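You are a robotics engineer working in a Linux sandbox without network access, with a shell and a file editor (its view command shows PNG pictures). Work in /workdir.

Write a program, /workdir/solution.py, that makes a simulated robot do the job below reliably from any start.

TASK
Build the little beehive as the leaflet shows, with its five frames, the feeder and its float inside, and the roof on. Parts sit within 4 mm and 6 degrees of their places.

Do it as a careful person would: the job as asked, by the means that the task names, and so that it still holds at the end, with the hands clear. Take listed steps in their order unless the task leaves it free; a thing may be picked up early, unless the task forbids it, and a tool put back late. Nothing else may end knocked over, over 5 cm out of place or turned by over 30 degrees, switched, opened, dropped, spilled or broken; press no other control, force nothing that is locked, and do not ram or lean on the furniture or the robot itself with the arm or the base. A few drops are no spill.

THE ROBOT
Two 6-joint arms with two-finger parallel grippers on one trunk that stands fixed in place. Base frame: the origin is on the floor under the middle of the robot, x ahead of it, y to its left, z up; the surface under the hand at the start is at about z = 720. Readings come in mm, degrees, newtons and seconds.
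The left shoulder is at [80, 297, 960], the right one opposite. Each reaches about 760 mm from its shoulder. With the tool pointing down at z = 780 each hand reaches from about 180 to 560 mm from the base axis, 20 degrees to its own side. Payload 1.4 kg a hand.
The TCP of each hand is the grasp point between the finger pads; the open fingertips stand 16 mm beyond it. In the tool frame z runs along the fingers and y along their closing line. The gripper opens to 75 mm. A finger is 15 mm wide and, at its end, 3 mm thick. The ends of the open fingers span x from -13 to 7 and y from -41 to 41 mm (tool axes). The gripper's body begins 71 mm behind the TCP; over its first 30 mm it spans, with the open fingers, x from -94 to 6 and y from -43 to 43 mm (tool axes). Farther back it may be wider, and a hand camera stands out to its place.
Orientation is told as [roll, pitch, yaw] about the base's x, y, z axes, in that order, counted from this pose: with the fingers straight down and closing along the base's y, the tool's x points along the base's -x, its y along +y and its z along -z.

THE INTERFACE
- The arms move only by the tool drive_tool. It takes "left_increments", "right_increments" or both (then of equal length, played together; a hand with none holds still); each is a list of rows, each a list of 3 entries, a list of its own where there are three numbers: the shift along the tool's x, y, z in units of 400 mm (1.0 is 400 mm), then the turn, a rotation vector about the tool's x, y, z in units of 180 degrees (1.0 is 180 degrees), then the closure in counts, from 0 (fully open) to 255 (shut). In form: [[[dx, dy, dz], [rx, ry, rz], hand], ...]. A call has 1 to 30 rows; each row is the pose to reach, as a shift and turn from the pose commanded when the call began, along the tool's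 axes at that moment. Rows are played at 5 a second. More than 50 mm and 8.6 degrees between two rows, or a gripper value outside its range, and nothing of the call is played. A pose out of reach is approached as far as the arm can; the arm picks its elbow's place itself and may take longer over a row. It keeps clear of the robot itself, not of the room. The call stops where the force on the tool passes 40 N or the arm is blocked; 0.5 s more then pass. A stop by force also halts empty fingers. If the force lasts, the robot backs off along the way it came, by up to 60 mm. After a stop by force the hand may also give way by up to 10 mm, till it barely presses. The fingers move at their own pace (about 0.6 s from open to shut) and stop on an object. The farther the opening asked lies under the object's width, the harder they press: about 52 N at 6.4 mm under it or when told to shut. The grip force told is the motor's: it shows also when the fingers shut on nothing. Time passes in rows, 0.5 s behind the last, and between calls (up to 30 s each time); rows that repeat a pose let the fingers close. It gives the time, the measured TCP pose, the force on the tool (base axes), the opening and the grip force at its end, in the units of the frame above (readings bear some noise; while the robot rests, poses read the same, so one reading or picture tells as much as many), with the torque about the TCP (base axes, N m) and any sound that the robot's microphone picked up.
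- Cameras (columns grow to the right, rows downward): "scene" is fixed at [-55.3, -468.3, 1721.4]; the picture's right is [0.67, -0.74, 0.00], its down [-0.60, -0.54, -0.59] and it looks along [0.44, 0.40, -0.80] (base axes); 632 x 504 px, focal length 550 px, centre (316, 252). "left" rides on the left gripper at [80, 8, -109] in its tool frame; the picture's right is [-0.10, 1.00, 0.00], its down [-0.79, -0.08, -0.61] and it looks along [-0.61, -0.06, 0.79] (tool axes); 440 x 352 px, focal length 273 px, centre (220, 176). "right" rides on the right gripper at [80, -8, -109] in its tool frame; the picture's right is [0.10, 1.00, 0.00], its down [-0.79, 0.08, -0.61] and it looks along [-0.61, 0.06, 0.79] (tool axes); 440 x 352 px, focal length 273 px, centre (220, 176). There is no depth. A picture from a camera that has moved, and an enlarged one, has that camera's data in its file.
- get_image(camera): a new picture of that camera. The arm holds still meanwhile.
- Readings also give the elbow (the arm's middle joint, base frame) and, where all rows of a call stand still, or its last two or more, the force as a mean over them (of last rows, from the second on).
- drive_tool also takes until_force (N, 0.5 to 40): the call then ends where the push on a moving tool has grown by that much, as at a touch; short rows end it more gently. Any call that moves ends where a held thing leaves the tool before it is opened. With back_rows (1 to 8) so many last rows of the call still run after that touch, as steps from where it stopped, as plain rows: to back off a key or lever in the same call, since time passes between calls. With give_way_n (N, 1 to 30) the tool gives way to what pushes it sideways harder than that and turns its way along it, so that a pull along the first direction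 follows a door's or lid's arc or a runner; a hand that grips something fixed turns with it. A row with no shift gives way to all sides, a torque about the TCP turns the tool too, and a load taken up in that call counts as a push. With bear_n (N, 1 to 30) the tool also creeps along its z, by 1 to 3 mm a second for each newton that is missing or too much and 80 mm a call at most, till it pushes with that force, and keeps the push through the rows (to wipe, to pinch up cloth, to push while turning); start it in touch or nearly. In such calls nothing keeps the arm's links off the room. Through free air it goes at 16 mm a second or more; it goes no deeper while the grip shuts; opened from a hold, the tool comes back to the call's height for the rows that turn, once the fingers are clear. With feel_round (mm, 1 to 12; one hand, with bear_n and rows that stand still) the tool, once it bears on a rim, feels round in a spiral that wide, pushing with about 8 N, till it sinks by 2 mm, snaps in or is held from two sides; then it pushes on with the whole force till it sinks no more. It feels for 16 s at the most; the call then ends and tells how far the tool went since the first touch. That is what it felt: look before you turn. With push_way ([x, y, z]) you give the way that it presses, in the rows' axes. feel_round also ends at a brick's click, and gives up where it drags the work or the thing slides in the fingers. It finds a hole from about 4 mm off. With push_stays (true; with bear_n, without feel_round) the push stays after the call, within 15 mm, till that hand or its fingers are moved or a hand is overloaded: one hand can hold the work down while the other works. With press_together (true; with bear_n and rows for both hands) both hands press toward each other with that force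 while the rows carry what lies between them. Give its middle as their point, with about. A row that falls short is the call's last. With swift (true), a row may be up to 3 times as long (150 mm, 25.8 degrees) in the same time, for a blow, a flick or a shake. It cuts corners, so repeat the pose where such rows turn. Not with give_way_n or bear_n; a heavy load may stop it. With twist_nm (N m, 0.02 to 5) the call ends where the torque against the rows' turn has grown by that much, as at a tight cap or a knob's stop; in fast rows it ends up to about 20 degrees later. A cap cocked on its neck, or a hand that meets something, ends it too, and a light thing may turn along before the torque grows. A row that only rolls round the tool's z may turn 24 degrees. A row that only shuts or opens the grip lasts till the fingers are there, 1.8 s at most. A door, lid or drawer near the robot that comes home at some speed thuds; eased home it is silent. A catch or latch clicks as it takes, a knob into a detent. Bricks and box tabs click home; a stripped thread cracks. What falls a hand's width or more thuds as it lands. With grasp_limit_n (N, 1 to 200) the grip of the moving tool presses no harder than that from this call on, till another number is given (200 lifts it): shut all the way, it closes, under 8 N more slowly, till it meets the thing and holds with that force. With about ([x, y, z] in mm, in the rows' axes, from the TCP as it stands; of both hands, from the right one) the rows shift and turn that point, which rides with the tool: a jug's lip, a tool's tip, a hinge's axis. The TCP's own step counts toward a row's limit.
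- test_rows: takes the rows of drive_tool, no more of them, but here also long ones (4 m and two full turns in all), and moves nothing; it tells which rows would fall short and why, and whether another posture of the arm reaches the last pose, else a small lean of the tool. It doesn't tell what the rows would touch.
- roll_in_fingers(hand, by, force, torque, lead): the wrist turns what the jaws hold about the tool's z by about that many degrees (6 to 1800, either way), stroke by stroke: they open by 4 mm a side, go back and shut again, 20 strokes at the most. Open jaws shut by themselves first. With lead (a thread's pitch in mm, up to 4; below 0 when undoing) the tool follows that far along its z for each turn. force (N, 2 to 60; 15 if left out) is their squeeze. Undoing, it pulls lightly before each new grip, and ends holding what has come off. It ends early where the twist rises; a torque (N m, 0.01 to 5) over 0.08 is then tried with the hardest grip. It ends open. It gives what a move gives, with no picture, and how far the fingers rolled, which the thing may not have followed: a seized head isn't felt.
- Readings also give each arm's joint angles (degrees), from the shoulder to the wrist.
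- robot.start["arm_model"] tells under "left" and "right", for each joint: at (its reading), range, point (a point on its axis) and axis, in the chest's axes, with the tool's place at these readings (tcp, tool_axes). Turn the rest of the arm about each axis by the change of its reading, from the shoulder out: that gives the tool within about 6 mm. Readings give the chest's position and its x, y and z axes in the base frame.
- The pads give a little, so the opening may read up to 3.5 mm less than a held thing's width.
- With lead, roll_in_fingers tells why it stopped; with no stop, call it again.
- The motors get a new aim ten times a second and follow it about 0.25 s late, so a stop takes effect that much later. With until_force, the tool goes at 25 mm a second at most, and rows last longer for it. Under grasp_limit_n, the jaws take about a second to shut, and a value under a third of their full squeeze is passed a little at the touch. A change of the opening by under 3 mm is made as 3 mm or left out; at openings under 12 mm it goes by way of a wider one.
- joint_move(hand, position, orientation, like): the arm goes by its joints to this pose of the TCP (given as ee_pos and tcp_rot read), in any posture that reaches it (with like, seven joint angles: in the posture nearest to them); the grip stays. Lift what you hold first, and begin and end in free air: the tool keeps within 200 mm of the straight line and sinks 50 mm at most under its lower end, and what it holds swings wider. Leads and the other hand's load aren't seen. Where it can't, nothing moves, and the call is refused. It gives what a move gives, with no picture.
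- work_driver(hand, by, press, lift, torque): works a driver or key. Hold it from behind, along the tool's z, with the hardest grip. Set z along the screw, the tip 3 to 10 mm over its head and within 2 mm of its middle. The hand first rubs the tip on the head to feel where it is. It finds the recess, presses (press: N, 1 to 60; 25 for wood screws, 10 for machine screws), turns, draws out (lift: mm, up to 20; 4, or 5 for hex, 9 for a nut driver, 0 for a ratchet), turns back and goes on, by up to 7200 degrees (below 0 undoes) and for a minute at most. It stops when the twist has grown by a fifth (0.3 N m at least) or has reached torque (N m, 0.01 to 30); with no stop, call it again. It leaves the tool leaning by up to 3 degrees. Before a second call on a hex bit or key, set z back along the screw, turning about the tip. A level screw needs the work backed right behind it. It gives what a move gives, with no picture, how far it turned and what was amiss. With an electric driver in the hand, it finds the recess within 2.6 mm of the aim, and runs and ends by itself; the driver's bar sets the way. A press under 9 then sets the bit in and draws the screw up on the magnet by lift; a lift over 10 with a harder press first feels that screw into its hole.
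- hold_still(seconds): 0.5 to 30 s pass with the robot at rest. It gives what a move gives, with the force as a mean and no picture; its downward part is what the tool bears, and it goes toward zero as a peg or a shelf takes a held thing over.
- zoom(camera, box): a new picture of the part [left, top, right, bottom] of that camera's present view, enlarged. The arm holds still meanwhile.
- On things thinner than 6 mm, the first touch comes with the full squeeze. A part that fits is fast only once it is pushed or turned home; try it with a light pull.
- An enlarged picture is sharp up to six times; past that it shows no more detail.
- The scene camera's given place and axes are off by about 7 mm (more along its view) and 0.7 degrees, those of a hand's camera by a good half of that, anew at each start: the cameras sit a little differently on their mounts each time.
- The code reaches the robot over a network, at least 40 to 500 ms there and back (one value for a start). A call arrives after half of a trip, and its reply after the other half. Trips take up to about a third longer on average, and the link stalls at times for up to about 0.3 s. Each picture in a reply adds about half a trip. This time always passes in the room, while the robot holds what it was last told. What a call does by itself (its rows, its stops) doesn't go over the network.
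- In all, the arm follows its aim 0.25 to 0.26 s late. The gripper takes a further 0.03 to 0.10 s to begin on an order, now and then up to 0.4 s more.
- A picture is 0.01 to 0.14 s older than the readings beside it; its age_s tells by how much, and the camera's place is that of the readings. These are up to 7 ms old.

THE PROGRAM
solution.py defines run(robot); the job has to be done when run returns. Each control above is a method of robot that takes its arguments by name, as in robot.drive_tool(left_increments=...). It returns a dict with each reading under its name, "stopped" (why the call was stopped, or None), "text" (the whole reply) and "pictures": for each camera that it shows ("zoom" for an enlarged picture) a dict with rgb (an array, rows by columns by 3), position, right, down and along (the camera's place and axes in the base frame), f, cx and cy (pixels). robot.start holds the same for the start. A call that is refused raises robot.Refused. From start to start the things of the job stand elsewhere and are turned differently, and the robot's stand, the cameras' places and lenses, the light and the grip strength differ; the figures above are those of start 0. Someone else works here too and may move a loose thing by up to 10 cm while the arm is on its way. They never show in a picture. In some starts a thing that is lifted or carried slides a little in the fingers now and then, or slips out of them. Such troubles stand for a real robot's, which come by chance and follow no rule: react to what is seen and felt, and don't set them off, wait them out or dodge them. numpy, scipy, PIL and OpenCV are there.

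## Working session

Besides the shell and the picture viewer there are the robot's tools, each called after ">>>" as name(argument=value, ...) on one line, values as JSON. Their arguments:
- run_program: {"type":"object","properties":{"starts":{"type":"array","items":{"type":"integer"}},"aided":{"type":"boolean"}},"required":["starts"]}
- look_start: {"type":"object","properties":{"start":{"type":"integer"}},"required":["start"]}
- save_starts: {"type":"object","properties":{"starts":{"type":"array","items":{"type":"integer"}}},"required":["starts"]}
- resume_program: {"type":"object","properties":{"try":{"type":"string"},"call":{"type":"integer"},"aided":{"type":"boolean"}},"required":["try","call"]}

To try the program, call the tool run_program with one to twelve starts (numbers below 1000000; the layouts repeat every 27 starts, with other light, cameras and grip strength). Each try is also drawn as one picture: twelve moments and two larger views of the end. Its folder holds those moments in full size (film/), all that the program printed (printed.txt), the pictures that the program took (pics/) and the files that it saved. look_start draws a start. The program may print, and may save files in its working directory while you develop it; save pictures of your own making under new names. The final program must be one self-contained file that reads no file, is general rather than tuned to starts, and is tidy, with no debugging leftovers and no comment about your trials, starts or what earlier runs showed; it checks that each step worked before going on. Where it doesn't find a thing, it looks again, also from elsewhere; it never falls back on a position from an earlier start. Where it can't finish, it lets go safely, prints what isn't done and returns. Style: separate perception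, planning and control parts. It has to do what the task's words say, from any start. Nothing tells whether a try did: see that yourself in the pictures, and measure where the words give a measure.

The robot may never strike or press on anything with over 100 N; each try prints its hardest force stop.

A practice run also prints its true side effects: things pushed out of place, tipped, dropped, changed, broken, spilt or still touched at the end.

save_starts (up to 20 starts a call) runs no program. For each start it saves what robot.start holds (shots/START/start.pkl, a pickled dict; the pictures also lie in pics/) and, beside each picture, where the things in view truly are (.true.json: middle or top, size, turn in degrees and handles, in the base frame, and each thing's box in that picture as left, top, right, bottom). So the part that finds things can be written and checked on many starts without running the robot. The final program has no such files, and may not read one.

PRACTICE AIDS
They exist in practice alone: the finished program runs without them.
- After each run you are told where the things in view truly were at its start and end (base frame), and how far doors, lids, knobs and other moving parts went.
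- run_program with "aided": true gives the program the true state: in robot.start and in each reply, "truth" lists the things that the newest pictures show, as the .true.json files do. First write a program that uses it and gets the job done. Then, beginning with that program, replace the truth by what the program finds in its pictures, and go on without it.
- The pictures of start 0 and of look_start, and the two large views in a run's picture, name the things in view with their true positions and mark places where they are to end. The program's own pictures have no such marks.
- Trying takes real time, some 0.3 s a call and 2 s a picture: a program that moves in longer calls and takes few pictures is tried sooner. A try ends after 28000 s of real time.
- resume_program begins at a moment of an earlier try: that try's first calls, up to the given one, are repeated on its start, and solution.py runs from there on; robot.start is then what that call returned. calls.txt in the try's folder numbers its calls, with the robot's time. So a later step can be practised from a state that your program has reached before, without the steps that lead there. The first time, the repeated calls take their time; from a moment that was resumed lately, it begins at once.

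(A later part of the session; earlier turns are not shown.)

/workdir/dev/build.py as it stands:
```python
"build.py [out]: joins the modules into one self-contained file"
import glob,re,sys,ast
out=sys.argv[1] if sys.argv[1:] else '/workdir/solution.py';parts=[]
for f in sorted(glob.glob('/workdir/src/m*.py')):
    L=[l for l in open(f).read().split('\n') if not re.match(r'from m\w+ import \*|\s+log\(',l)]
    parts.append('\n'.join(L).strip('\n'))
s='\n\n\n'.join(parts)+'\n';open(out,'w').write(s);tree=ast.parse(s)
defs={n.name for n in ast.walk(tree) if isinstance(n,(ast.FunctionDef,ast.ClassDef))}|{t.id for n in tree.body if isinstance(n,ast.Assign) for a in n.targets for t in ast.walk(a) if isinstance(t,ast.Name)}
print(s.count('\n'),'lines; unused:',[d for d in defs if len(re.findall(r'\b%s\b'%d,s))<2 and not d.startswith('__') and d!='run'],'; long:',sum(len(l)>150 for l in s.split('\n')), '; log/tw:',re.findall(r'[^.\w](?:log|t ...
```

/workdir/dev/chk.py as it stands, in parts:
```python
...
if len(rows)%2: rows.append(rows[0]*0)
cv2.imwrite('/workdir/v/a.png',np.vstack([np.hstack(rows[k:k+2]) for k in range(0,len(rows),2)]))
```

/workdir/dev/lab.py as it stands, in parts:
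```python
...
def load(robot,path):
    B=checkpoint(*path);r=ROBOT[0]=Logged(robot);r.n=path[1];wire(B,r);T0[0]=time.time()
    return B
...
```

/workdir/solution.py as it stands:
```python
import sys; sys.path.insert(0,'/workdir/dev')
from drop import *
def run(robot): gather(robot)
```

>>> run_program(starts=[300,301,302,303,304,305,306,307,308,309], aided=true)

```text
start 300: the program ran to its end; ended at 258 s after 122 calls; force stops 0; side effects: none; picture: runs/057_start300/film.png
truly, at the start (base frame, mm): hive floor middle [409.0, 161.0, 785.0], turned 170.0 degrees; hive end wall middle [425.0, 530.0, 785.0], turned -90.0 degrees; hive end wall middle [425.0, 493.0, 785.0], turned -90.0 degrees; hive front wall middle [425.0, 450.0, 785.0], turned 0.0 degrees; hive back wall middle [425.0, 397.0, 785.0], turned 0.0 degrees; notched runner middle [425.0, 353.0, 743.0], turned 0.0 degrees; notched runner middle [425.0, 320.0, 743.0], turned 0.0 degrees; comb frame middle [455.0, -22.0, 774.0], turned -90.0 degrees; comb frame middle [455.0, -62.0, 774.0], turned -90.0 degrees; comb frame middle [455.0, -102.0, 774.0], turned -90.0 degrees; comb frame middle [455.0, -142.0, 774.0], turned -90.0 degrees; comb frame middle [455.0, -182.0, 774.0], turned -90.0 degrees; syrup feeder middle [455.0, -222.0, 774.0], turned -90.0 degrees; feeder float middle [278.0, -261.0, 726.0], turned 108.0 degrees; entrance block middle [230.0, 275.0, 735.0], turned 112.0 degrees; crown board middle [573.0, 744.0, 734.0], turned -155.0 degrees
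truly, at the end (base frame, mm): hive floor middle [409.0, 161.0, 785.0], turned 170.0 degrees; hive end wall middle [425.0, 530.0, 785.0], turned -90.0 degrees; hive end wall middle [427.0, 477.0, 813.0], turned -89.0 degrees; hive front wall middle [425.0, 450.0, 785.0], turned 0.0 degrees; hive back wall middle [425.0, 397.0, 785.0], turned 0.0 degrees; notched runner middle [425.0, 353.0, 743.0], turned 0.0 degrees; notched runner middle [429.0, 293.0, 722.0], turned 0.0 degrees; comb frame middle [455.0, -22.0, 774.0], turned -90.0 degrees; comb frame middle [455.0, -62.0, 774.0], turned -90.0 degrees; comb frame middle [455.0, -102.0, 774.0], turned -90.0 degrees; comb frame middle [455.0, -142.0, 774.0], turned -90.0 degrees; comb frame middle [455.0, -174.0, 775.0], turned -90.0 degrees; syrup feeder middle [393.0, -255.0, 745.0], turned -100.0 degrees; feeder float middle [278.0, -261.0, 726.0], turned 108.0 degrees; entrance block middle [230.0, 275.0, 735.0], turned 112.0 degrees; crown board middle [573.0, 744.0, 734.0], turned -155.0 degrees
done

start 301: the program ran to its end; ended at 229 s after 107 calls; force stops 0; side effects: none; picture: runs/057_start301/film.png
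truly, at the start (base frame, mm): hive floor middle [420.0, 146.0, 785.0], turned -95.0 degrees; hive end wall middle [425.0, 530.0, 785.0], turned -90.0 degrees; hive end wall middle [425.0, 493.0, 785.0], turned -90.0 degrees; hive front wall middle [425.0, 449.0, 785.0], turned 0.0 degrees; hive back wall middle [425.0, 396.0, 785.0], turned 0.0 degrees; notched runner middle [425.0, 353.0, 743.0], turned 0.0 degrees; notched runner middle [425.0, 320.0, 743.0], turned 0.0 degrees; comb frame middle [455.0, -22.0, 774.0], turned -90.0 degrees; comb frame middle [455.0, -62.0, 774.0], turned -90.0 degrees; comb frame middle [455.0, -102.0, 774.0], turned -90.0 degrees; comb frame middle [455.0, -142.0, 774.0], turned -90.0 degrees; comb frame middle [455.0, -182.0, 774.0], turned -90.0 degrees; syrup feeder middle [455.0, -222.0, 774.0], turned -90.0 degrees; feeder float middle [279.0, -66.0, 726.0], turned 123.0 degrees; entrance block middle [241.0, 377.0, 735.0], turned -153.0 degrees; crown board middle [479.0, 719.0, 734.0], turned 161.0 degrees
truly, at the end (base frame, mm): hive floor middle [420.0, 146.0, 785.0], turned -95.0 degrees; hive end wall middle [382.0, 587.0, 750.0], turned 90.0 degrees; hive end wall middle [425.0, 493.0, 785.0], turned -90.0 degrees; hive front wall middle [425.0, 449.0, 785.0], turned 0.0 degrees; hive back wall middle [425.0, 396.0, 785.0], turned 0.0 degrees; notched runner middle [425.0, 353.0, 743.0], turned 0.0 degrees; notched runner middle [425.0, 320.0, 743.0], turned 0.0 degrees; comb frame middle [456.0, -40.0, 775.0], turned -90.0 degrees; comb frame middle [455.0, -70.0, 775.0], turned -90.0 degrees; comb frame middle [455.0, -102.0, 774.0], turned -90.0 degrees; comb frame middle [455.0, -142.0, 774.0], turned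 -90.0 degrees; comb frame middle [455.0, -182.0, 774.0], turned -90.0 degrees; syrup feeder middle [455.0, -222.0, 774.0], turned -90.0 degrees; feeder float middle [279.0, -66.0, 726.0], turned 123.0 degrees; entrance block middle [241.0, 377.0, 735.0], turned -153.0 degrees; crown board middle [479.0, 719.0, 734.0], turned 161.0 degrees
done

start 302: the program ran to its end; ended at 294 s after 148 calls; force stops 0; side effects: none; picture: runs/057_start302/film.png
truly, at the start (base frame, mm): hive floor middle [293.0, 14.0, 785.0], turned -86.0 degrees; hive end wall middle [375.0, 380.0, 785.0], turned -90.0 degrees; hive end wall middle [375.0, 343.0, 785.0], turned -90.0 degrees; hive front wall middle [375.0, 299.0, 785.0], turned 0.0 degrees; hive back wall middle [375.0, 246.0, 785.0], turned 0.0 degrees; notched runner middle [375.0, 203.0, 743.0], turned 0.0 degrees; notched runner middle [375.0, 170.0, 743.0], turned 0.0 degrees; comb frame middle [405.0, -172.0, 774.0], turned -90.0 degrees; comb frame middle [405.0, -212.0, 774.0], turned -90.0 degrees; comb frame middle [405.0, -252.0, 774.0], turned -90.0 degrees; comb frame middle [405.0, -292.0, 774.0], turned -90.0 degrees; comb frame middle [405.0, -332.0, 774.0], turned -90.0 degrees; syrup feeder middle [405.0, -372.0, 774.0], turned -90.0 degrees; feeder float middle [247.0, -292.0, 726.0], turned -180.0 degrees; entrance block middle [193.0, 360.0, 735.0], turned -31.0 degrees; crown board middle [442.0, 559.0, 734.0], turned -117.0 degrees
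truly, at the end (base frame, mm): hive floor middle [293.0, 11.0, 785.0], turned -87.0 degrees; hive end wall middle [375.0, 380.0, 785.0], turned -90.0 degrees; hive end wall middle [375.0, 343.0, 785.0], turned -90.0 degrees; hive front wall middle [375.0, 299.0, 785.0], turned 0.0 degrees; hive back wall middle [352.0, 183.0, 765.0], turned 0.0 degrees; notched runner middle [375.0, 202.0, 743.0], turned 0.0 degrees; notched runner middle [320.0, 125.0, 739.0], turned 27.0 degrees; comb frame middle [405.0, -172.0, 774.0], turned -90.0 degrees; comb frame middle [405.0, -212.0, 774.0], turned -90.0 degrees; comb frame middle [443.0, -280.0, 797.0], turned -93.0 degrees; comb frame middle [405.0, -300.0, 775.0], turned -90.0 degrees; comb frame middle [405.0, -332.0, 774.0], turned -90.0 degrees; syrup feeder middle [405.0, -372.0, 774.0], turned -90.0 degrees; feeder float middle [247.0, -292.0, 726.0], turned -180.0 degrees; entrance block middle [193.0, 360.0, 735.0], turned -31.0 degrees; crown board middle [442.0, 559.0, 734.0], turned -117.0 degrees
done

start 303: the program ran to its end; ended at 297 s after 118 calls; force stops 0; side effects: none; picture: runs/057_start303/film.png
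truly, at the start (base frame, mm): hive floor middle [373.0, 181.0, 785.0], turned -91.0 degrees; hive end wall middle [375.0, 580.0, 785.0], turned -90.0 degrees; hive end wall middle [375.0, 543.0, 785.0], turned -90.0 degrees; hive front wall middle [375.0, 500.0, 785.0], turned 0.0 degrees; hive back wall middle [375.0, 447.0, 785.0], turned 0.0 degrees; notched runner middle [375.0, 403.0, 743.0], turned 0.0 degrees; notched runner middle [375.0, 370.0, 743.0], turned 0.0 degrees; comb frame middle [405.0, 28.0, 774.0], turned -90.0 degrees; comb frame middle [405.0, -12.0, 774.0], turned -90.0 degrees; comb frame middle [405.0, -52.0, 774.0], turned -90.0 degrees; comb frame middle [405.0, -92.0, 774.0], turned -90.0 degrees; comb frame middle [405.0, -132.0, 774.0], turned -90.0 degrees; syrup feeder middle [405.0, -172.0, 774.0], turned -90.0 degrees; feeder float middle [211.0, -1.0, 726.0], turned 29.0 degrees; entrance block middle [187.0, 105.0, 735.0], turned 57.0 degrees; crown board middle [370.0, 747.0, 734.0], turned 31.0 degrees
truly, at the end (base frame, mm): hive floor middle [373.0, 180.0, 785.0], turned -91.0 degrees; hive end wall middle [375.0, 580.0, 785.0], turned -90.0 degrees; hive end wall middle [375.0, 543.0, 785.0], turned -90.0 degrees; hive front wall middle [444.0, 353.0, 746.0], turned 0.0 degrees; hive back wall middle [375.0, 447.0, 786.0], turned 0.0 degrees; notched runner middle [376.0, 405.0, 743.0], turned 0.0 degrees; notched runner middle [375.0, 372.0, 743.0], turned 0.0 degrees; comb frame middle [405.0, 28.0, 774.0], turned -90.0 degrees; comb frame middle [405.0, -12.0, 774.0], turned -90.0 degrees; comb frame middle [405.0, -52.0, 774.0], turned -90.0 degrees; comb frame middle [405.0, -92.0, 774.0], turned -90.0 degrees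; comb frame middle [406.0, -124.0, 775.0], turned -90.0 degrees; syrup feeder middle [330.0, -215.0, 743.0], turned -90.0 degrees; feeder float middle [211.0, -1.0, 726.0], turned 29.0 degrees; entrance block middle [187.0, 105.0, 735.0], turned 57.0 degrees; crown board middle [370.0, 747.0, 734.0], turned 31.0 degrees
done

start 304: the program ran to its end; ended at 339 s after 150 calls; force stops 0; side effects: none; picture: runs/057_start304/film.png
truly, at the start (base frame, mm): hive floor middle [465.0, -10.0, 785.0], turned 178.0 degrees; hive end wall middle [475.0, 380.0, 785.0], turned -90.0 degrees; hive end wall middle [475.0, 343.0, 785.0], turned -90.0 degrees; hive front wall middle [475.0, 299.0, 785.0], turned 0.0 degrees; hive back wall middle [475.0, 246.0, 785.0], turned 0.0 degrees; notched runner middle [475.0, 203.0, 743.0], turned 0.0 degrees; notched runner middle [475.0, 170.0, 743.0], turned 0.0 degrees; comb frame middle [505.0, -172.0, 774.0], turned -90.0 degrees; comb frame middle [505.0, -212.0, 774.0], turned -90.0 degrees; comb frame middle [505.0, -252.0, 774.0], turned -90.0 degrees; comb frame middle [505.0, -292.0, 774.0], turned -90.0 degrees; comb frame middle [505.0, -332.0, 774.0], turned -90.0 degrees; syrup feeder middle [505.0, -372.0, 774.0], turned -90.0 degrees; feeder float middle [285.0, 4.0, 726.0], turned -7.0 degrees; entrance block middle [296.0, 374.0, 735.0], turned 107.0 degrees; crown board middle [500.0, 566.0, 734.0], turned -52.0 degrees
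truly, at the end (base frame, mm): hive floor middle [465.0, -10.0, 785.0], turned 178.0 degrees; hive end wall middle [457.0, 388.0, 770.0], turned -90.0 degrees; hive end wall middle [475.0, 341.0, 786.0], turned -90.0 degrees; hive front wall middle [475.0, 299.0, 785.0], turned 0.0 degrees; hive back wall middle [475.0, 246.0, 785.0], turned 0.0 degrees; notched runner middle [475.0, 203.0, 743.0], turned 0.0 degrees; notched runner middle [468.0, 113.0, 722.0], turned -1.0 degrees; comb frame middle [505.0, -190.0, 775.0], turned -90.0 degrees; comb frame middle [505.0, -220.0, 775.0], turned -90.0 degrees; comb frame middle [505.0, -252.0, 774.0], turned -90.0 degrees; comb frame middle [505.0, -292.0, 774.0], turned -90.0 degrees; comb frame middle [505.0, -332.0, 774.0], turned -90.0 degrees; syrup feeder middle [505.0, -372.0, 774.0], turned -90.0 degrees; feeder float middle [285.0, 4.0, 726.0], turned -7.0 degrees; entrance block middle [296.0, 374.0, 735.0], turned 107.0 degrees; crown board middle [501.0, 568.0, 734.0], turned -52.0 degrees
done

start 305: the program ran to its end; ended at 334 s after 140 calls; force stops 0; side effects: none; picture: runs/057_start305/film.png
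truly, at the start (base frame, mm): hive floor middle [400.0, 49.0, 785.0], turned -100.0 degrees; hive end wall middle [375.0, 430.0, 785.0], turned -90.0 degrees; hive end wall middle [375.0, 393.0, 785.0], turned -90.0 degrees; hive front wall middle [375.0, 349.0, 785.0], turned 0.0 degrees; hive back wall middle [375.0, 296.0, 785.0], turned 0.0 degrees; notched runner middle [375.0, 253.0, 743.0], turned 0.0 degrees; notched runner middle [375.0, 220.0, 743.0], turned 0.0 degrees; comb frame middle [405.0, -122.0, 774.0], turned -90.0 degrees; comb frame middle [405.0, -162.0, 774.0], turned -90.0 degrees; comb frame middle [405.0, -202.0, 774.0], turned -90.0 degrees; comb frame middle [405.0, -242.0, 774.0], turned -90.0 degrees; comb frame middle [405.0, -282.0, 774.0], turned -90.0 degrees; syrup feeder middle [405.0, -322.0, 774.0], turned -90.0 degrees; feeder float middle [215.0, -296.0, 726.0], turned -119.0 degrees; crown board middle [373.0, 632.0, 734.0], turned 35.0 degrees; feed hole cork middle [189.0, -31.0, 732.0], turned 119.0 degrees
truly, at the end (base frame, mm): hive floor middle [400.0, 49.0, 785.0], turned -100.0 degrees; hive end wall middle [375.0, 430.0, 785.0], turned -90.0 degrees; hive end wall middle [400.0, 372.0, 814.0], turned -92.0 degrees; hive front wall middle [375.0, 349.0, 785.0], turned 0.0 degrees; hive back wall middle [375.0, 296.0, 785.0], turned 0.0 degrees; notched runner middle [375.0, 253.0, 743.0], turned 0.0 degrees; notched runner middle [375.0, 220.0, 743.0], turned 0.0 degrees; comb frame middle [405.0, -122.0, 774.0], turned -90.0 degrees; comb frame middle [405.0, -162.0, 774.0], turned -90.0 degrees; comb frame middle [409.0, -192.0, 784.0], turned -85.0 degrees; comb frame middle [405.0, -242.0, 774.0],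 turned -90.0 degrees; comb frame middle [405.0, -282.0, 774.0], turned -90.0 degrees; syrup feeder middle [405.0, -322.0, 774.0], turned -90.0 degrees; feeder float middle [215.0, -296.0, 726.0], turned -119.0 degrees; entrance block middle [187.0, 229.0, 735.0], turned 114.0 degrees; crown board middle [373.0, 632.0, 734.0], turned 35.0 degrees
done

start 306: the program ran to its end; ended at 249 s after 128 calls; force stops 0; side effects: none; picture: runs/057_start306/film.png
truly, at the start (base frame, mm): hive floor middle [514.0, 162.0, 785.0], turned 105.0 degrees; hive end wall middle [475.0, 530.0, 785.0], turned -90.0 degrees; hive end wall middle [475.0, 493.0, 785.0], turned -90.0 degrees; hive front wall middle [475.0, 449.0, 785.0], turned 0.0 degrees; hive back wall middle [475.0, 396.0, 785.0], turned 0.0 degrees; notched runner middle [475.0, 353.0, 743.0], turned 0.0 degrees; notched runner middle [475.0, 320.0, 743.0], turned 0.0 degrees; comb frame middle [505.0, -22.0, 774.0], turned -90.0 degrees; comb frame middle [505.0, -62.0, 774.0], turned -90.0 degrees; comb frame middle [505.0, -102.0, 774.0], turned -90.0 degrees; comb frame middle [505.0, -142.0, 774.0], turned -90.0 degrees; comb frame middle [505.0, -182.0, 774.0], turned -90.0 degrees; syrup feeder middle [505.0, -222.0, 774.0], turned -90.0 degrees; feeder float middle [333.0, 31.0, 726.0], turned -28.0 degrees; entrance block middle [321.0, 479.0, 735.0], turned -152.0 degrees; crown board middle [415.0, 715.0, 734.0], turned 37.0 degrees
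truly, at the end (base frame, mm): hive floor middle [514.0, 162.0, 785.0], turned 105.0 degrees; hive end wall middle [486.0, 622.0, 733.0], turned -53.0 degrees; hive end wall middle [475.0, 493.0, 785.0], turned -90.0 degrees; hive front wall middle [475.0, 449.0, 785.0], turned 0.0 degrees; hive back wall middle [475.0, 396.0, 785.0], turned 0.0 degrees; notched runner middle [475.0, 354.0, 743.0], turned 0.0 degrees; notched runner middle [472.0, 298.0, 734.0], turned 7.0 degrees; comb frame middle [505.0, -22.0, 774.0], turned -90.0 degrees; comb frame middle [505.0, -62.0, 774.0], turned -90.0 degrees; comb frame middle [505.0, -102.0, 774.0], turned -90.0 degrees; comb frame middle [505.0, -142.0, 774.0], turned -90.0 degrees; comb frame middle [506.0, -174.0, 776.0], turned -90.0 degrees; syrup feeder middle [502.0, -205.0, 779.0], turned -89.0 degrees; feeder float middle [333.0, 31.0, 726.0], turned -28.0 degrees; entrance block middle [321.0, 479.0, 735.0], turned -152.0 degrees; crown board middle [415.0, 715.0, 734.0], turned 37.0 degrees
done

start 307: the program ran to its end; ended at 220 s after 102 calls; force stops 0; side effects: none; picture: runs/057_start307/film.png
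truly, at the start (base frame, mm): hive floor middle [520.0, 43.0, 785.0], turned -83.0 degrees; hive end wall middle [525.0, 430.0, 785.0], turned -90.0 degrees; hive end wall middle [525.0, 393.0, 785.0], turned -90.0 degrees; hive front wall middle [525.0, 349.0, 785.0], turned 0.0 degrees; hive back wall middle [525.0, 296.0, 785.0], turned 0.0 degrees; notched runner middle [525.0, 253.0, 743.0], turned 0.0 degrees; notched runner middle [525.0, 220.0, 743.0], turned 0.0 degrees; comb frame middle [555.0, -122.0, 774.0], turned -90.0 degrees; comb frame middle [555.0, -162.0, 774.0], turned -90.0 degrees; comb frame middle [555.0, -202.0, 774.0], turned -90.0 degrees; comb frame middle [555.0, -242.0, 774.0], turned -90.0 degrees; comb frame middle [555.0, -282.0, 774.0], turned -90.0 degrees; syrup feeder middle [555.0, -322.0, 774.0], turned -90.0 degrees; feeder float middle [335.0, -220.0, 726.0], turned -25.0 degrees; entrance block middle [321.0, 324.0, 735.0], turned 87.0 degrees; crown board middle [456.0, 598.0, 734.0], turned 8.0 degrees
truly, at the end (base frame, mm): hive floor middle [519.0, 40.0, 785.0], turned -83.0 degrees; hive end wall middle [525.0, 430.0, 785.0], turned -90.0 degrees; hive end wall middle [525.0, 393.0, 785.0], turned -90.0 degrees; hive front wall middle [525.0, 349.0, 785.0], turned 0.0 degrees; hive back wall middle [445.0, 206.0, 748.0], turned 6.0 degrees; notched runner middle [526.0, 253.0, 743.0], turned 0.0 degrees; notched runner middle [525.0, 221.0, 743.0], turned 0.0 degrees; comb frame middle [517.0, -84.0, 783.0], turned -26.0 degrees; comb frame middle [555.0, -162.0, 774.0], turned -90.0 degrees; comb frame middle [555.0, -202.0, 774.0], turned -90.0 degrees; comb frame middle [555.0, -242.0, 774.0], turned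 -90.0 degrees; comb frame middle [555.0, -282.0, 774.0], turned -90.0 degrees; syrup feeder middle [555.0, -322.0, 774.0], turned -90.0 degrees; feeder float middle [335.0, -220.0, 726.0], turned -25.0 degrees; entrance block middle [321.0, 324.0, 735.0], turned 87.0 degrees; crown board middle [456.0, 598.0, 734.0], turned 8.0 degrees
done

start 308: the program ran to its end; ended at 342 s after 143 calls; force stops 0; side effects: none; picture: runs/057_start308/film.png
truly, at the start (base frame, mm): hive floor middle [451.0, 100.0, 785.0], turned -95.0 degrees; hive end wall middle [475.0, 480.0, 785.0], turned -90.0 degrees; hive end wall middle [475.0, 443.0, 785.0], turned -90.0 degrees; hive front wall middle [475.0, 399.0, 785.0], turned 0.0 degrees; hive back wall middle [475.0, 346.0, 785.0], turned 0.0 degrees; notched runner middle [475.0, 303.0, 743.0], turned 0.0 degrees; notched runner middle [475.0, 270.0, 743.0], turned 0.0 degrees; comb frame middle [505.0, -72.0, 774.0], turned -90.0 degrees; comb frame middle [505.0, -112.0, 774.0], turned -90.0 degrees; comb frame middle [505.0, -152.0, 774.0], turned -90.0 degrees; comb frame middle [505.0, -192.0, 774.0], turned -90.0 degrees; comb frame middle [505.0, -232.0, 774.0], turned -90.0 degrees; syrup feeder middle [505.0, -272.0, 774.0], turned -90.0 degrees; feeder float middle [378.0, -124.0, 726.0], turned -169.0 degrees; entrance block middle [276.0, 157.0, 735.0], turned 50.0 degrees; crown board middle [458.0, 654.0, 734.0], turned 38.0 degrees
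truly, at the end (base frame, mm): hive floor middle [451.0, 100.0, 785.0], turned -95.0 degrees; hive end wall middle [475.0, 480.0, 785.0], turned -90.0 degrees; hive end wall middle [475.0, 443.0, 785.0], turned -90.0 degrees; hive front wall middle [454.0, 372.0, 813.0], turned 3.0 degrees; hive back wall middle [475.0, 344.0, 785.0], turned 0.0 degrees; notched runner middle [475.0, 303.0, 743.0], turned 0.0 degrees; notched runner middle [445.0, 236.0, 722.0], turned -1.0 degrees; comb frame middle [505.0, -72.0, 774.0], turned -90.0 degrees; comb frame middle [505.0, -112.0, 774.0], turned -90.0 degrees; comb frame middle [505.0, -170.0, 775.0], turned -90.0 degrees; comb frame middle [505.0, -200.0, 775.0], turned -90.0 degrees; comb frame middle [505.0, -232.0, 774.0], turned -90.0 degrees; syrup feeder middle [505.0, -272.0, 774.0], turned -90.0 degrees; feeder float middle [378.0, -124.0, 726.0], turned -169.0 degrees; entrance block middle [276.0, 157.0, 735.0], turned 50.0 degrees; crown board middle [458.0, 654.0, 734.0], turned 38.0 degrees
done

start 309: the program ran to its end; ended at 271 s after 121 calls; force stops 0; side effects: none; picture: runs/057_start309/film.png
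truly, at the start (base frame, mm): hive floor middle [371.0, 152.0, 785.0], turned -18.0 degrees; hive end wall middle [425.0, 530.0, 785.0], turned -90.0 degrees; hive end wall middle [425.0, 493.0, 785.0], turned -90.0 degrees; hive front wall middle [425.0, 450.0, 785.0], turned 0.0 degrees; hive back wall middle [425.0, 397.0, 785.0], turned 0.0 degrees; notched runner middle [425.0, 353.0, 743.0], turned 0.0 degrees; notched runner middle [425.0, 320.0, 743.0], turned 0.0 degrees; comb frame middle [455.0, -22.0, 774.0], turned -90.0 degrees; comb frame middle [455.0, -62.0, 774.0], turned -90.0 degrees; comb frame middle [455.0, -102.0, 774.0], turned -90.0 degrees; comb frame middle [455.0, -142.0, 774.0], turned -90.0 degrees; comb frame middle [455.0, -182.0, 774.0], turned -90.0 degrees; syrup feeder middle [455.0, -222.0, 774.0], turned -90.0 degrees; feeder float middle [319.0, -146.0, 726.0], turned -91.0 degrees; entrance block middle [255.0, 539.0, 735.0], turned 88.0 degrees; crown board middle [414.0, 719.0, 734.0], turned 64.0 degrees
truly, at the end (base frame, mm): hive floor middle [371.0, 152.0, 785.0], turned -18.0 degrees; hive end wall middle [378.0, 528.0, 814.0], turned -99.0 degrees; hive end wall middle [425.0, 493.0, 785.0], turned -90.0 degrees; hive front wall middle [425.0, 450.0, 785.0], turned 0.0 degrees; hive back wall middle [425.0, 397.0, 785.0], turned 0.0 degrees; notched runner middle [425.0, 353.0, 743.0], turned 0.0 degrees; notched runner middle [425.0, 320.0, 743.0], turned 0.0 degrees; comb frame middle [455.0, -22.0, 774.0], turned -90.0 degrees; comb frame middle [455.0, -62.0, 774.0], turned -90.0 degrees; comb frame middle [455.0, -102.0, 774.0], turned -90.0 degrees; comb frame middle [455.0, -142.0, 774.0], turned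 -90.0 degrees; comb frame middle [455.0, -182.0, 774.0], turned -90.0 degrees; syrup feeder middle [461.0, -296.0, 760.0], turned -117.0 degrees; feeder float middle [319.0, -146.0, 726.0], turned -91.0 degrees; entrance block middle [255.0, 539.0, 735.0], turned 88.0 degrees; crown board middle [414.0, 719.0, 734.0], turned 64.0 degrees
done
```

```bash
cd /workdir; grep -hE "NOTE (fall|lies)|Error|Trouble|NoWay" runs/057_*/log.txt | cut -c1-130 | head -90 | awk '/fall/{f=$0;next}{print f" | "$0;f=""}' | sed 's/NOTE //g' | cut -c1-120; cat > dev/t48.py <<'E'
from lab import *
LIVE[0]=False
T=[]
for f in sorted(glob.glob('/workdir/runs/057_*/fall*.pkl')):
    name,side,held,views,truth=pickle.load(open(f,'rb'))
    if not views: continue
    B,P=pickle.loads(views[min(1,len(views)-1)]);im=cv2.resize(np.ascontiguousarray(P[0].rgb),(330,264),interpolation=cv2.INTER_AREA)[:200,:,::-1].copy()
    cv2.putText(im,f.split('start')[1][:3]+'.'+f[-5]+' '+name,(3,14),0,.5,(0,0,255),2);T.append(im)
T+=[T[0]*0]*(-len(T)%5)
cv2.imwrite('/workdir/v/a.png',np.vstack([np.hstack(T[k:k+5]) for k in range(0,len(T),5)]))
E
cd dev; python3 t48.py
```

```text
59 fall runner 1 h 68 d 50 | 73 lies runner 1 413.8 270.2 852.0 [[429.0, 293.0, 722.0], 0.0, 90]
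83 fall end wall 1 h 47 d 14 | 97 lies end wall 1 419.2 480.9 872.0 [[427.0, 477.0, 813.0], -89.0, 0]
108 fall feeder h 48 d 90 | 122 lies feeder 397.4 -293.7 865.9 [[393.0, -255.0, 745.0], -100.0, 71]
 | AttributeError: 'NoneType' object has no attribute 'way'
66 fall end wall 2 h 33 d 4 | 80 lies end wall 2 422.7 521.0 862.5 [[382.0, 587.0, 750.0], 90.0, 105]
93 fall frame 1 h 15 d 10 | 107 lies frame 1 455.5 -16.4 834.2 [[455.0, -70.0, 775.0], -90.0, 11]
84 fall runner 1 h 67 d 63 | 99 lies runner 1 314.8 126.6 852.5 [[322.0, 124.0, 750.0], 21.0, 0]
109 fall back wall h 76 d 50 | 123 lies back wall 362.3 198.4 905.9 [[352.0, 183.0, 765.0], 0.0, 62]
134 fall frame 3 h 47 d 9 | 148 lies frame 3 393.8 -240.9 863.9 [[405.0, -332.0, 774.0], -90.0, 0]
 | AttributeError: 'NoneType' object has no attribute 'way'
79 fall front wall h 105 d 90 | 93 lies front wall 376.6 409.0 933.6 [[444.0, 353.0, 746.0], 0.0, 119]
104 fall feeder h 77 d 20 | 118 lies feeder 389.7 -186.8 895.7 [[330.0, -215.0, 743.0], -90.0, 75]
81 fall runner 1 h 56 d 90 | 95 lies runner 1 468.5 81.3 841.1 [[468.0, 113.0, 722.0], -1.0, 90]
107 fall end wall 2 h 17 d 9 | 121 lies end wall 2 471.2 378.2 851.4 [[475.0, 341.0, 786.0], -90.0, 3]
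136 fall frame 1 h 16 d 4 | 150 lies frame 1 503.8 -163.8 832.1 [[505.0, -220.0, 775.0], -90.0, 11]
 | AttributeError: 'NoneType' object has no attribute 'way'
101 fall end wall 1 h 66 d 22 | 115 lies end wall 1 373.9 369.0 896.8 [[400.0, 372.0, 814.0], -92.0, 0]
126 fall frame 3 h 36 d 12 | 140 lies frame 3 402.0 -191.9 854.6 [[409.0, -192.0, 784.0], -85.0, 0]
65 fall runner 1 h 7 d 4 | 79 lies runner 1 468.7 310.2 793.8 [[472.0, 298.0, 734.0], 7.0, 63]
89 fall end wall 2 h 85 d 10 | 103 lies end wall 2 469.1 515.9 911.7 [[475.0, 493.0, 785.0], -90.0, 0]
114 fall feeder h 86 d 10 | 128 lies feeder 500.9 -233.0 902.1 [[502.0, -205.0, 779.0], -89.0, 25]
 | AttributeError: 'NoneType' object has no attribute 'way'
61 fall back wall h 55 d 20 | 75 lies back wall 517.3 283.2 880.9 [[445.0, 206.0, 748.0], 6.0, 116]
88 fall frame 1 h 75 d 35 | 102 lies frame 1 524.1 -92.8 888.3 [[517.0, -84.0, 783.0], -26.0, 26]
78 fall runner 1 h 67 d 50 | 92 lies runner 1 448.5 230.9 851.3 [[445.0, 236.0, 722.0], -1.0, 90]
102 fall front wall h 85 d 20 | 116 lies front wall 463.5 385.3 911.7 [[454.0, 372.0, 813.0], 3.0, 6]
129 fall frame 3 h 85 d 10 | 143 lies frame 3 500.8 -139.2 903.9 [[505.0, -200.0, 775.0], -90.0, 11]
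 | AttributeError: 'NoneType' object has no attribute 'way'
82 fall end wall 2 h 25 d 4 | 96 lies end wall 2 420.0 525.1 852.4 [[378.0, 528.0, 814.0], -99.0, 0]
107 fall feeder h 46 d 4 | 121 lies feeder 447.3 -230.2 863.7 [[461.0, -296.0, 760.0], -117.0, 56]
```

View /workdir/v/a.png

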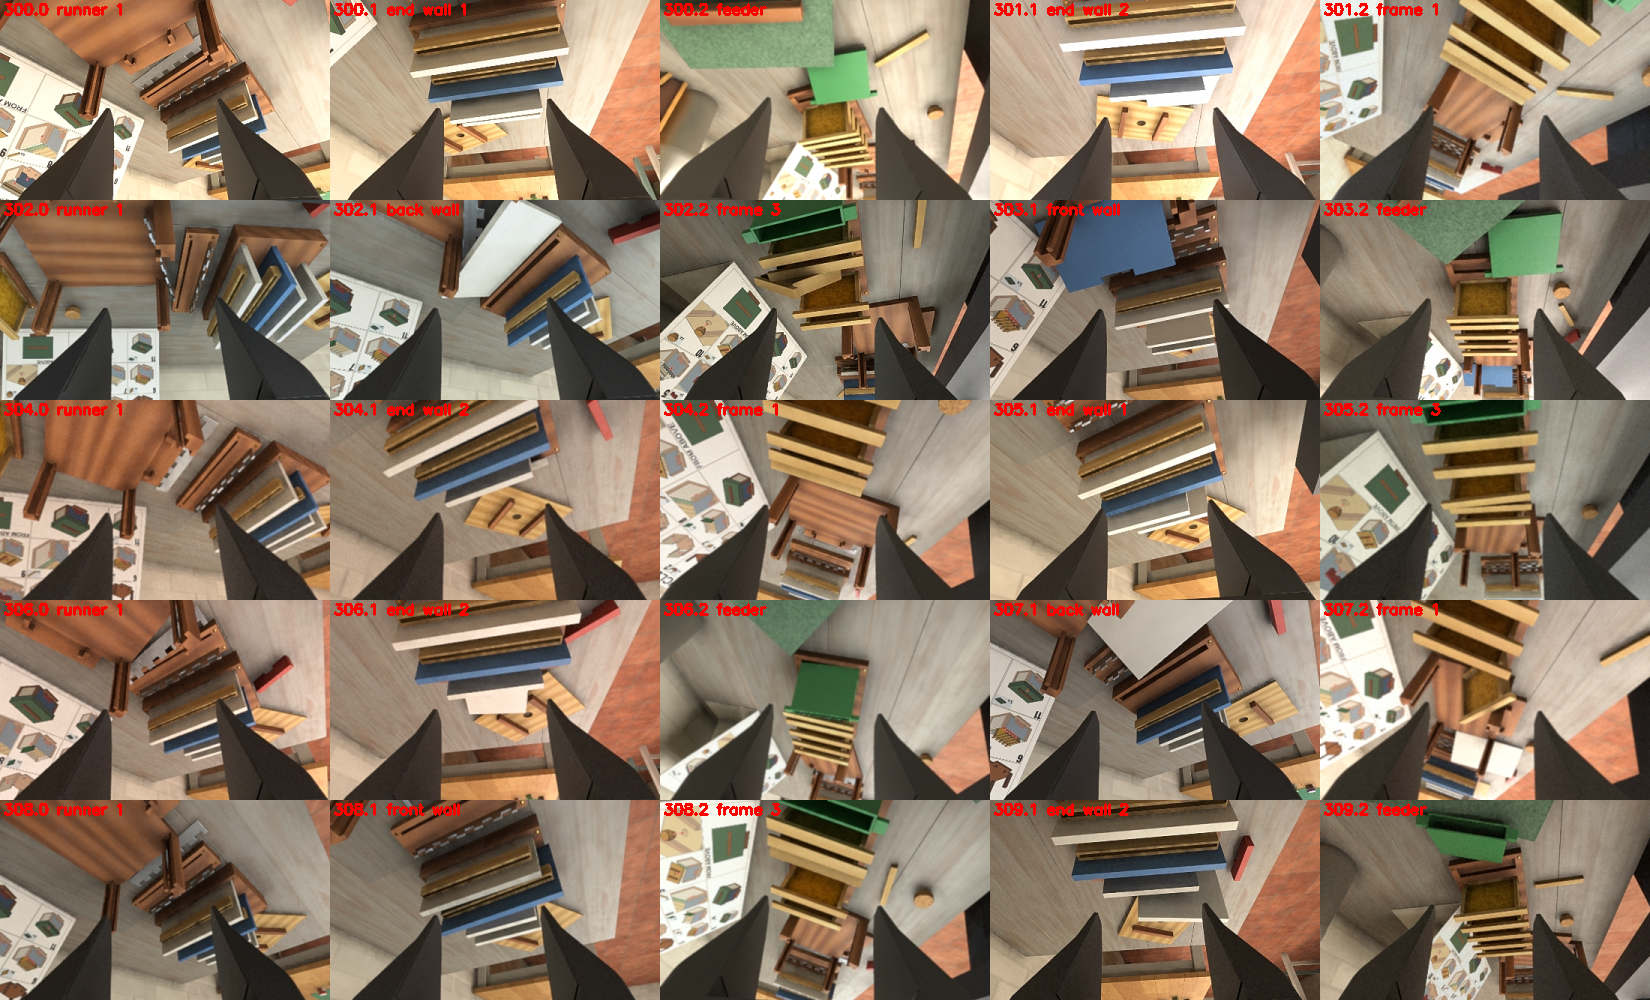

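```bash
cd /workdir; python3 dev/build.py; cmp solution.py bak/built_056.py && echo same; wc -l src/*.py
```

```text
2792 lines; unused: [] ; long: 0 ; log/tw: []
same
   160 src/m1_base.py
   230 src/m2_shapes.py
   247 src/m3_belief.py
   291 src/m4_track.py
   273 src/m5_search.py
   190 src/m6_plan.py
   218 src/m7_steps.py
   232 src/m8_site.py
   163 src/m9_hand.py
   123 src/ma_scout.py
   296 src/mb_handle.py
   391 src/mc_build.py
  2814 total
```

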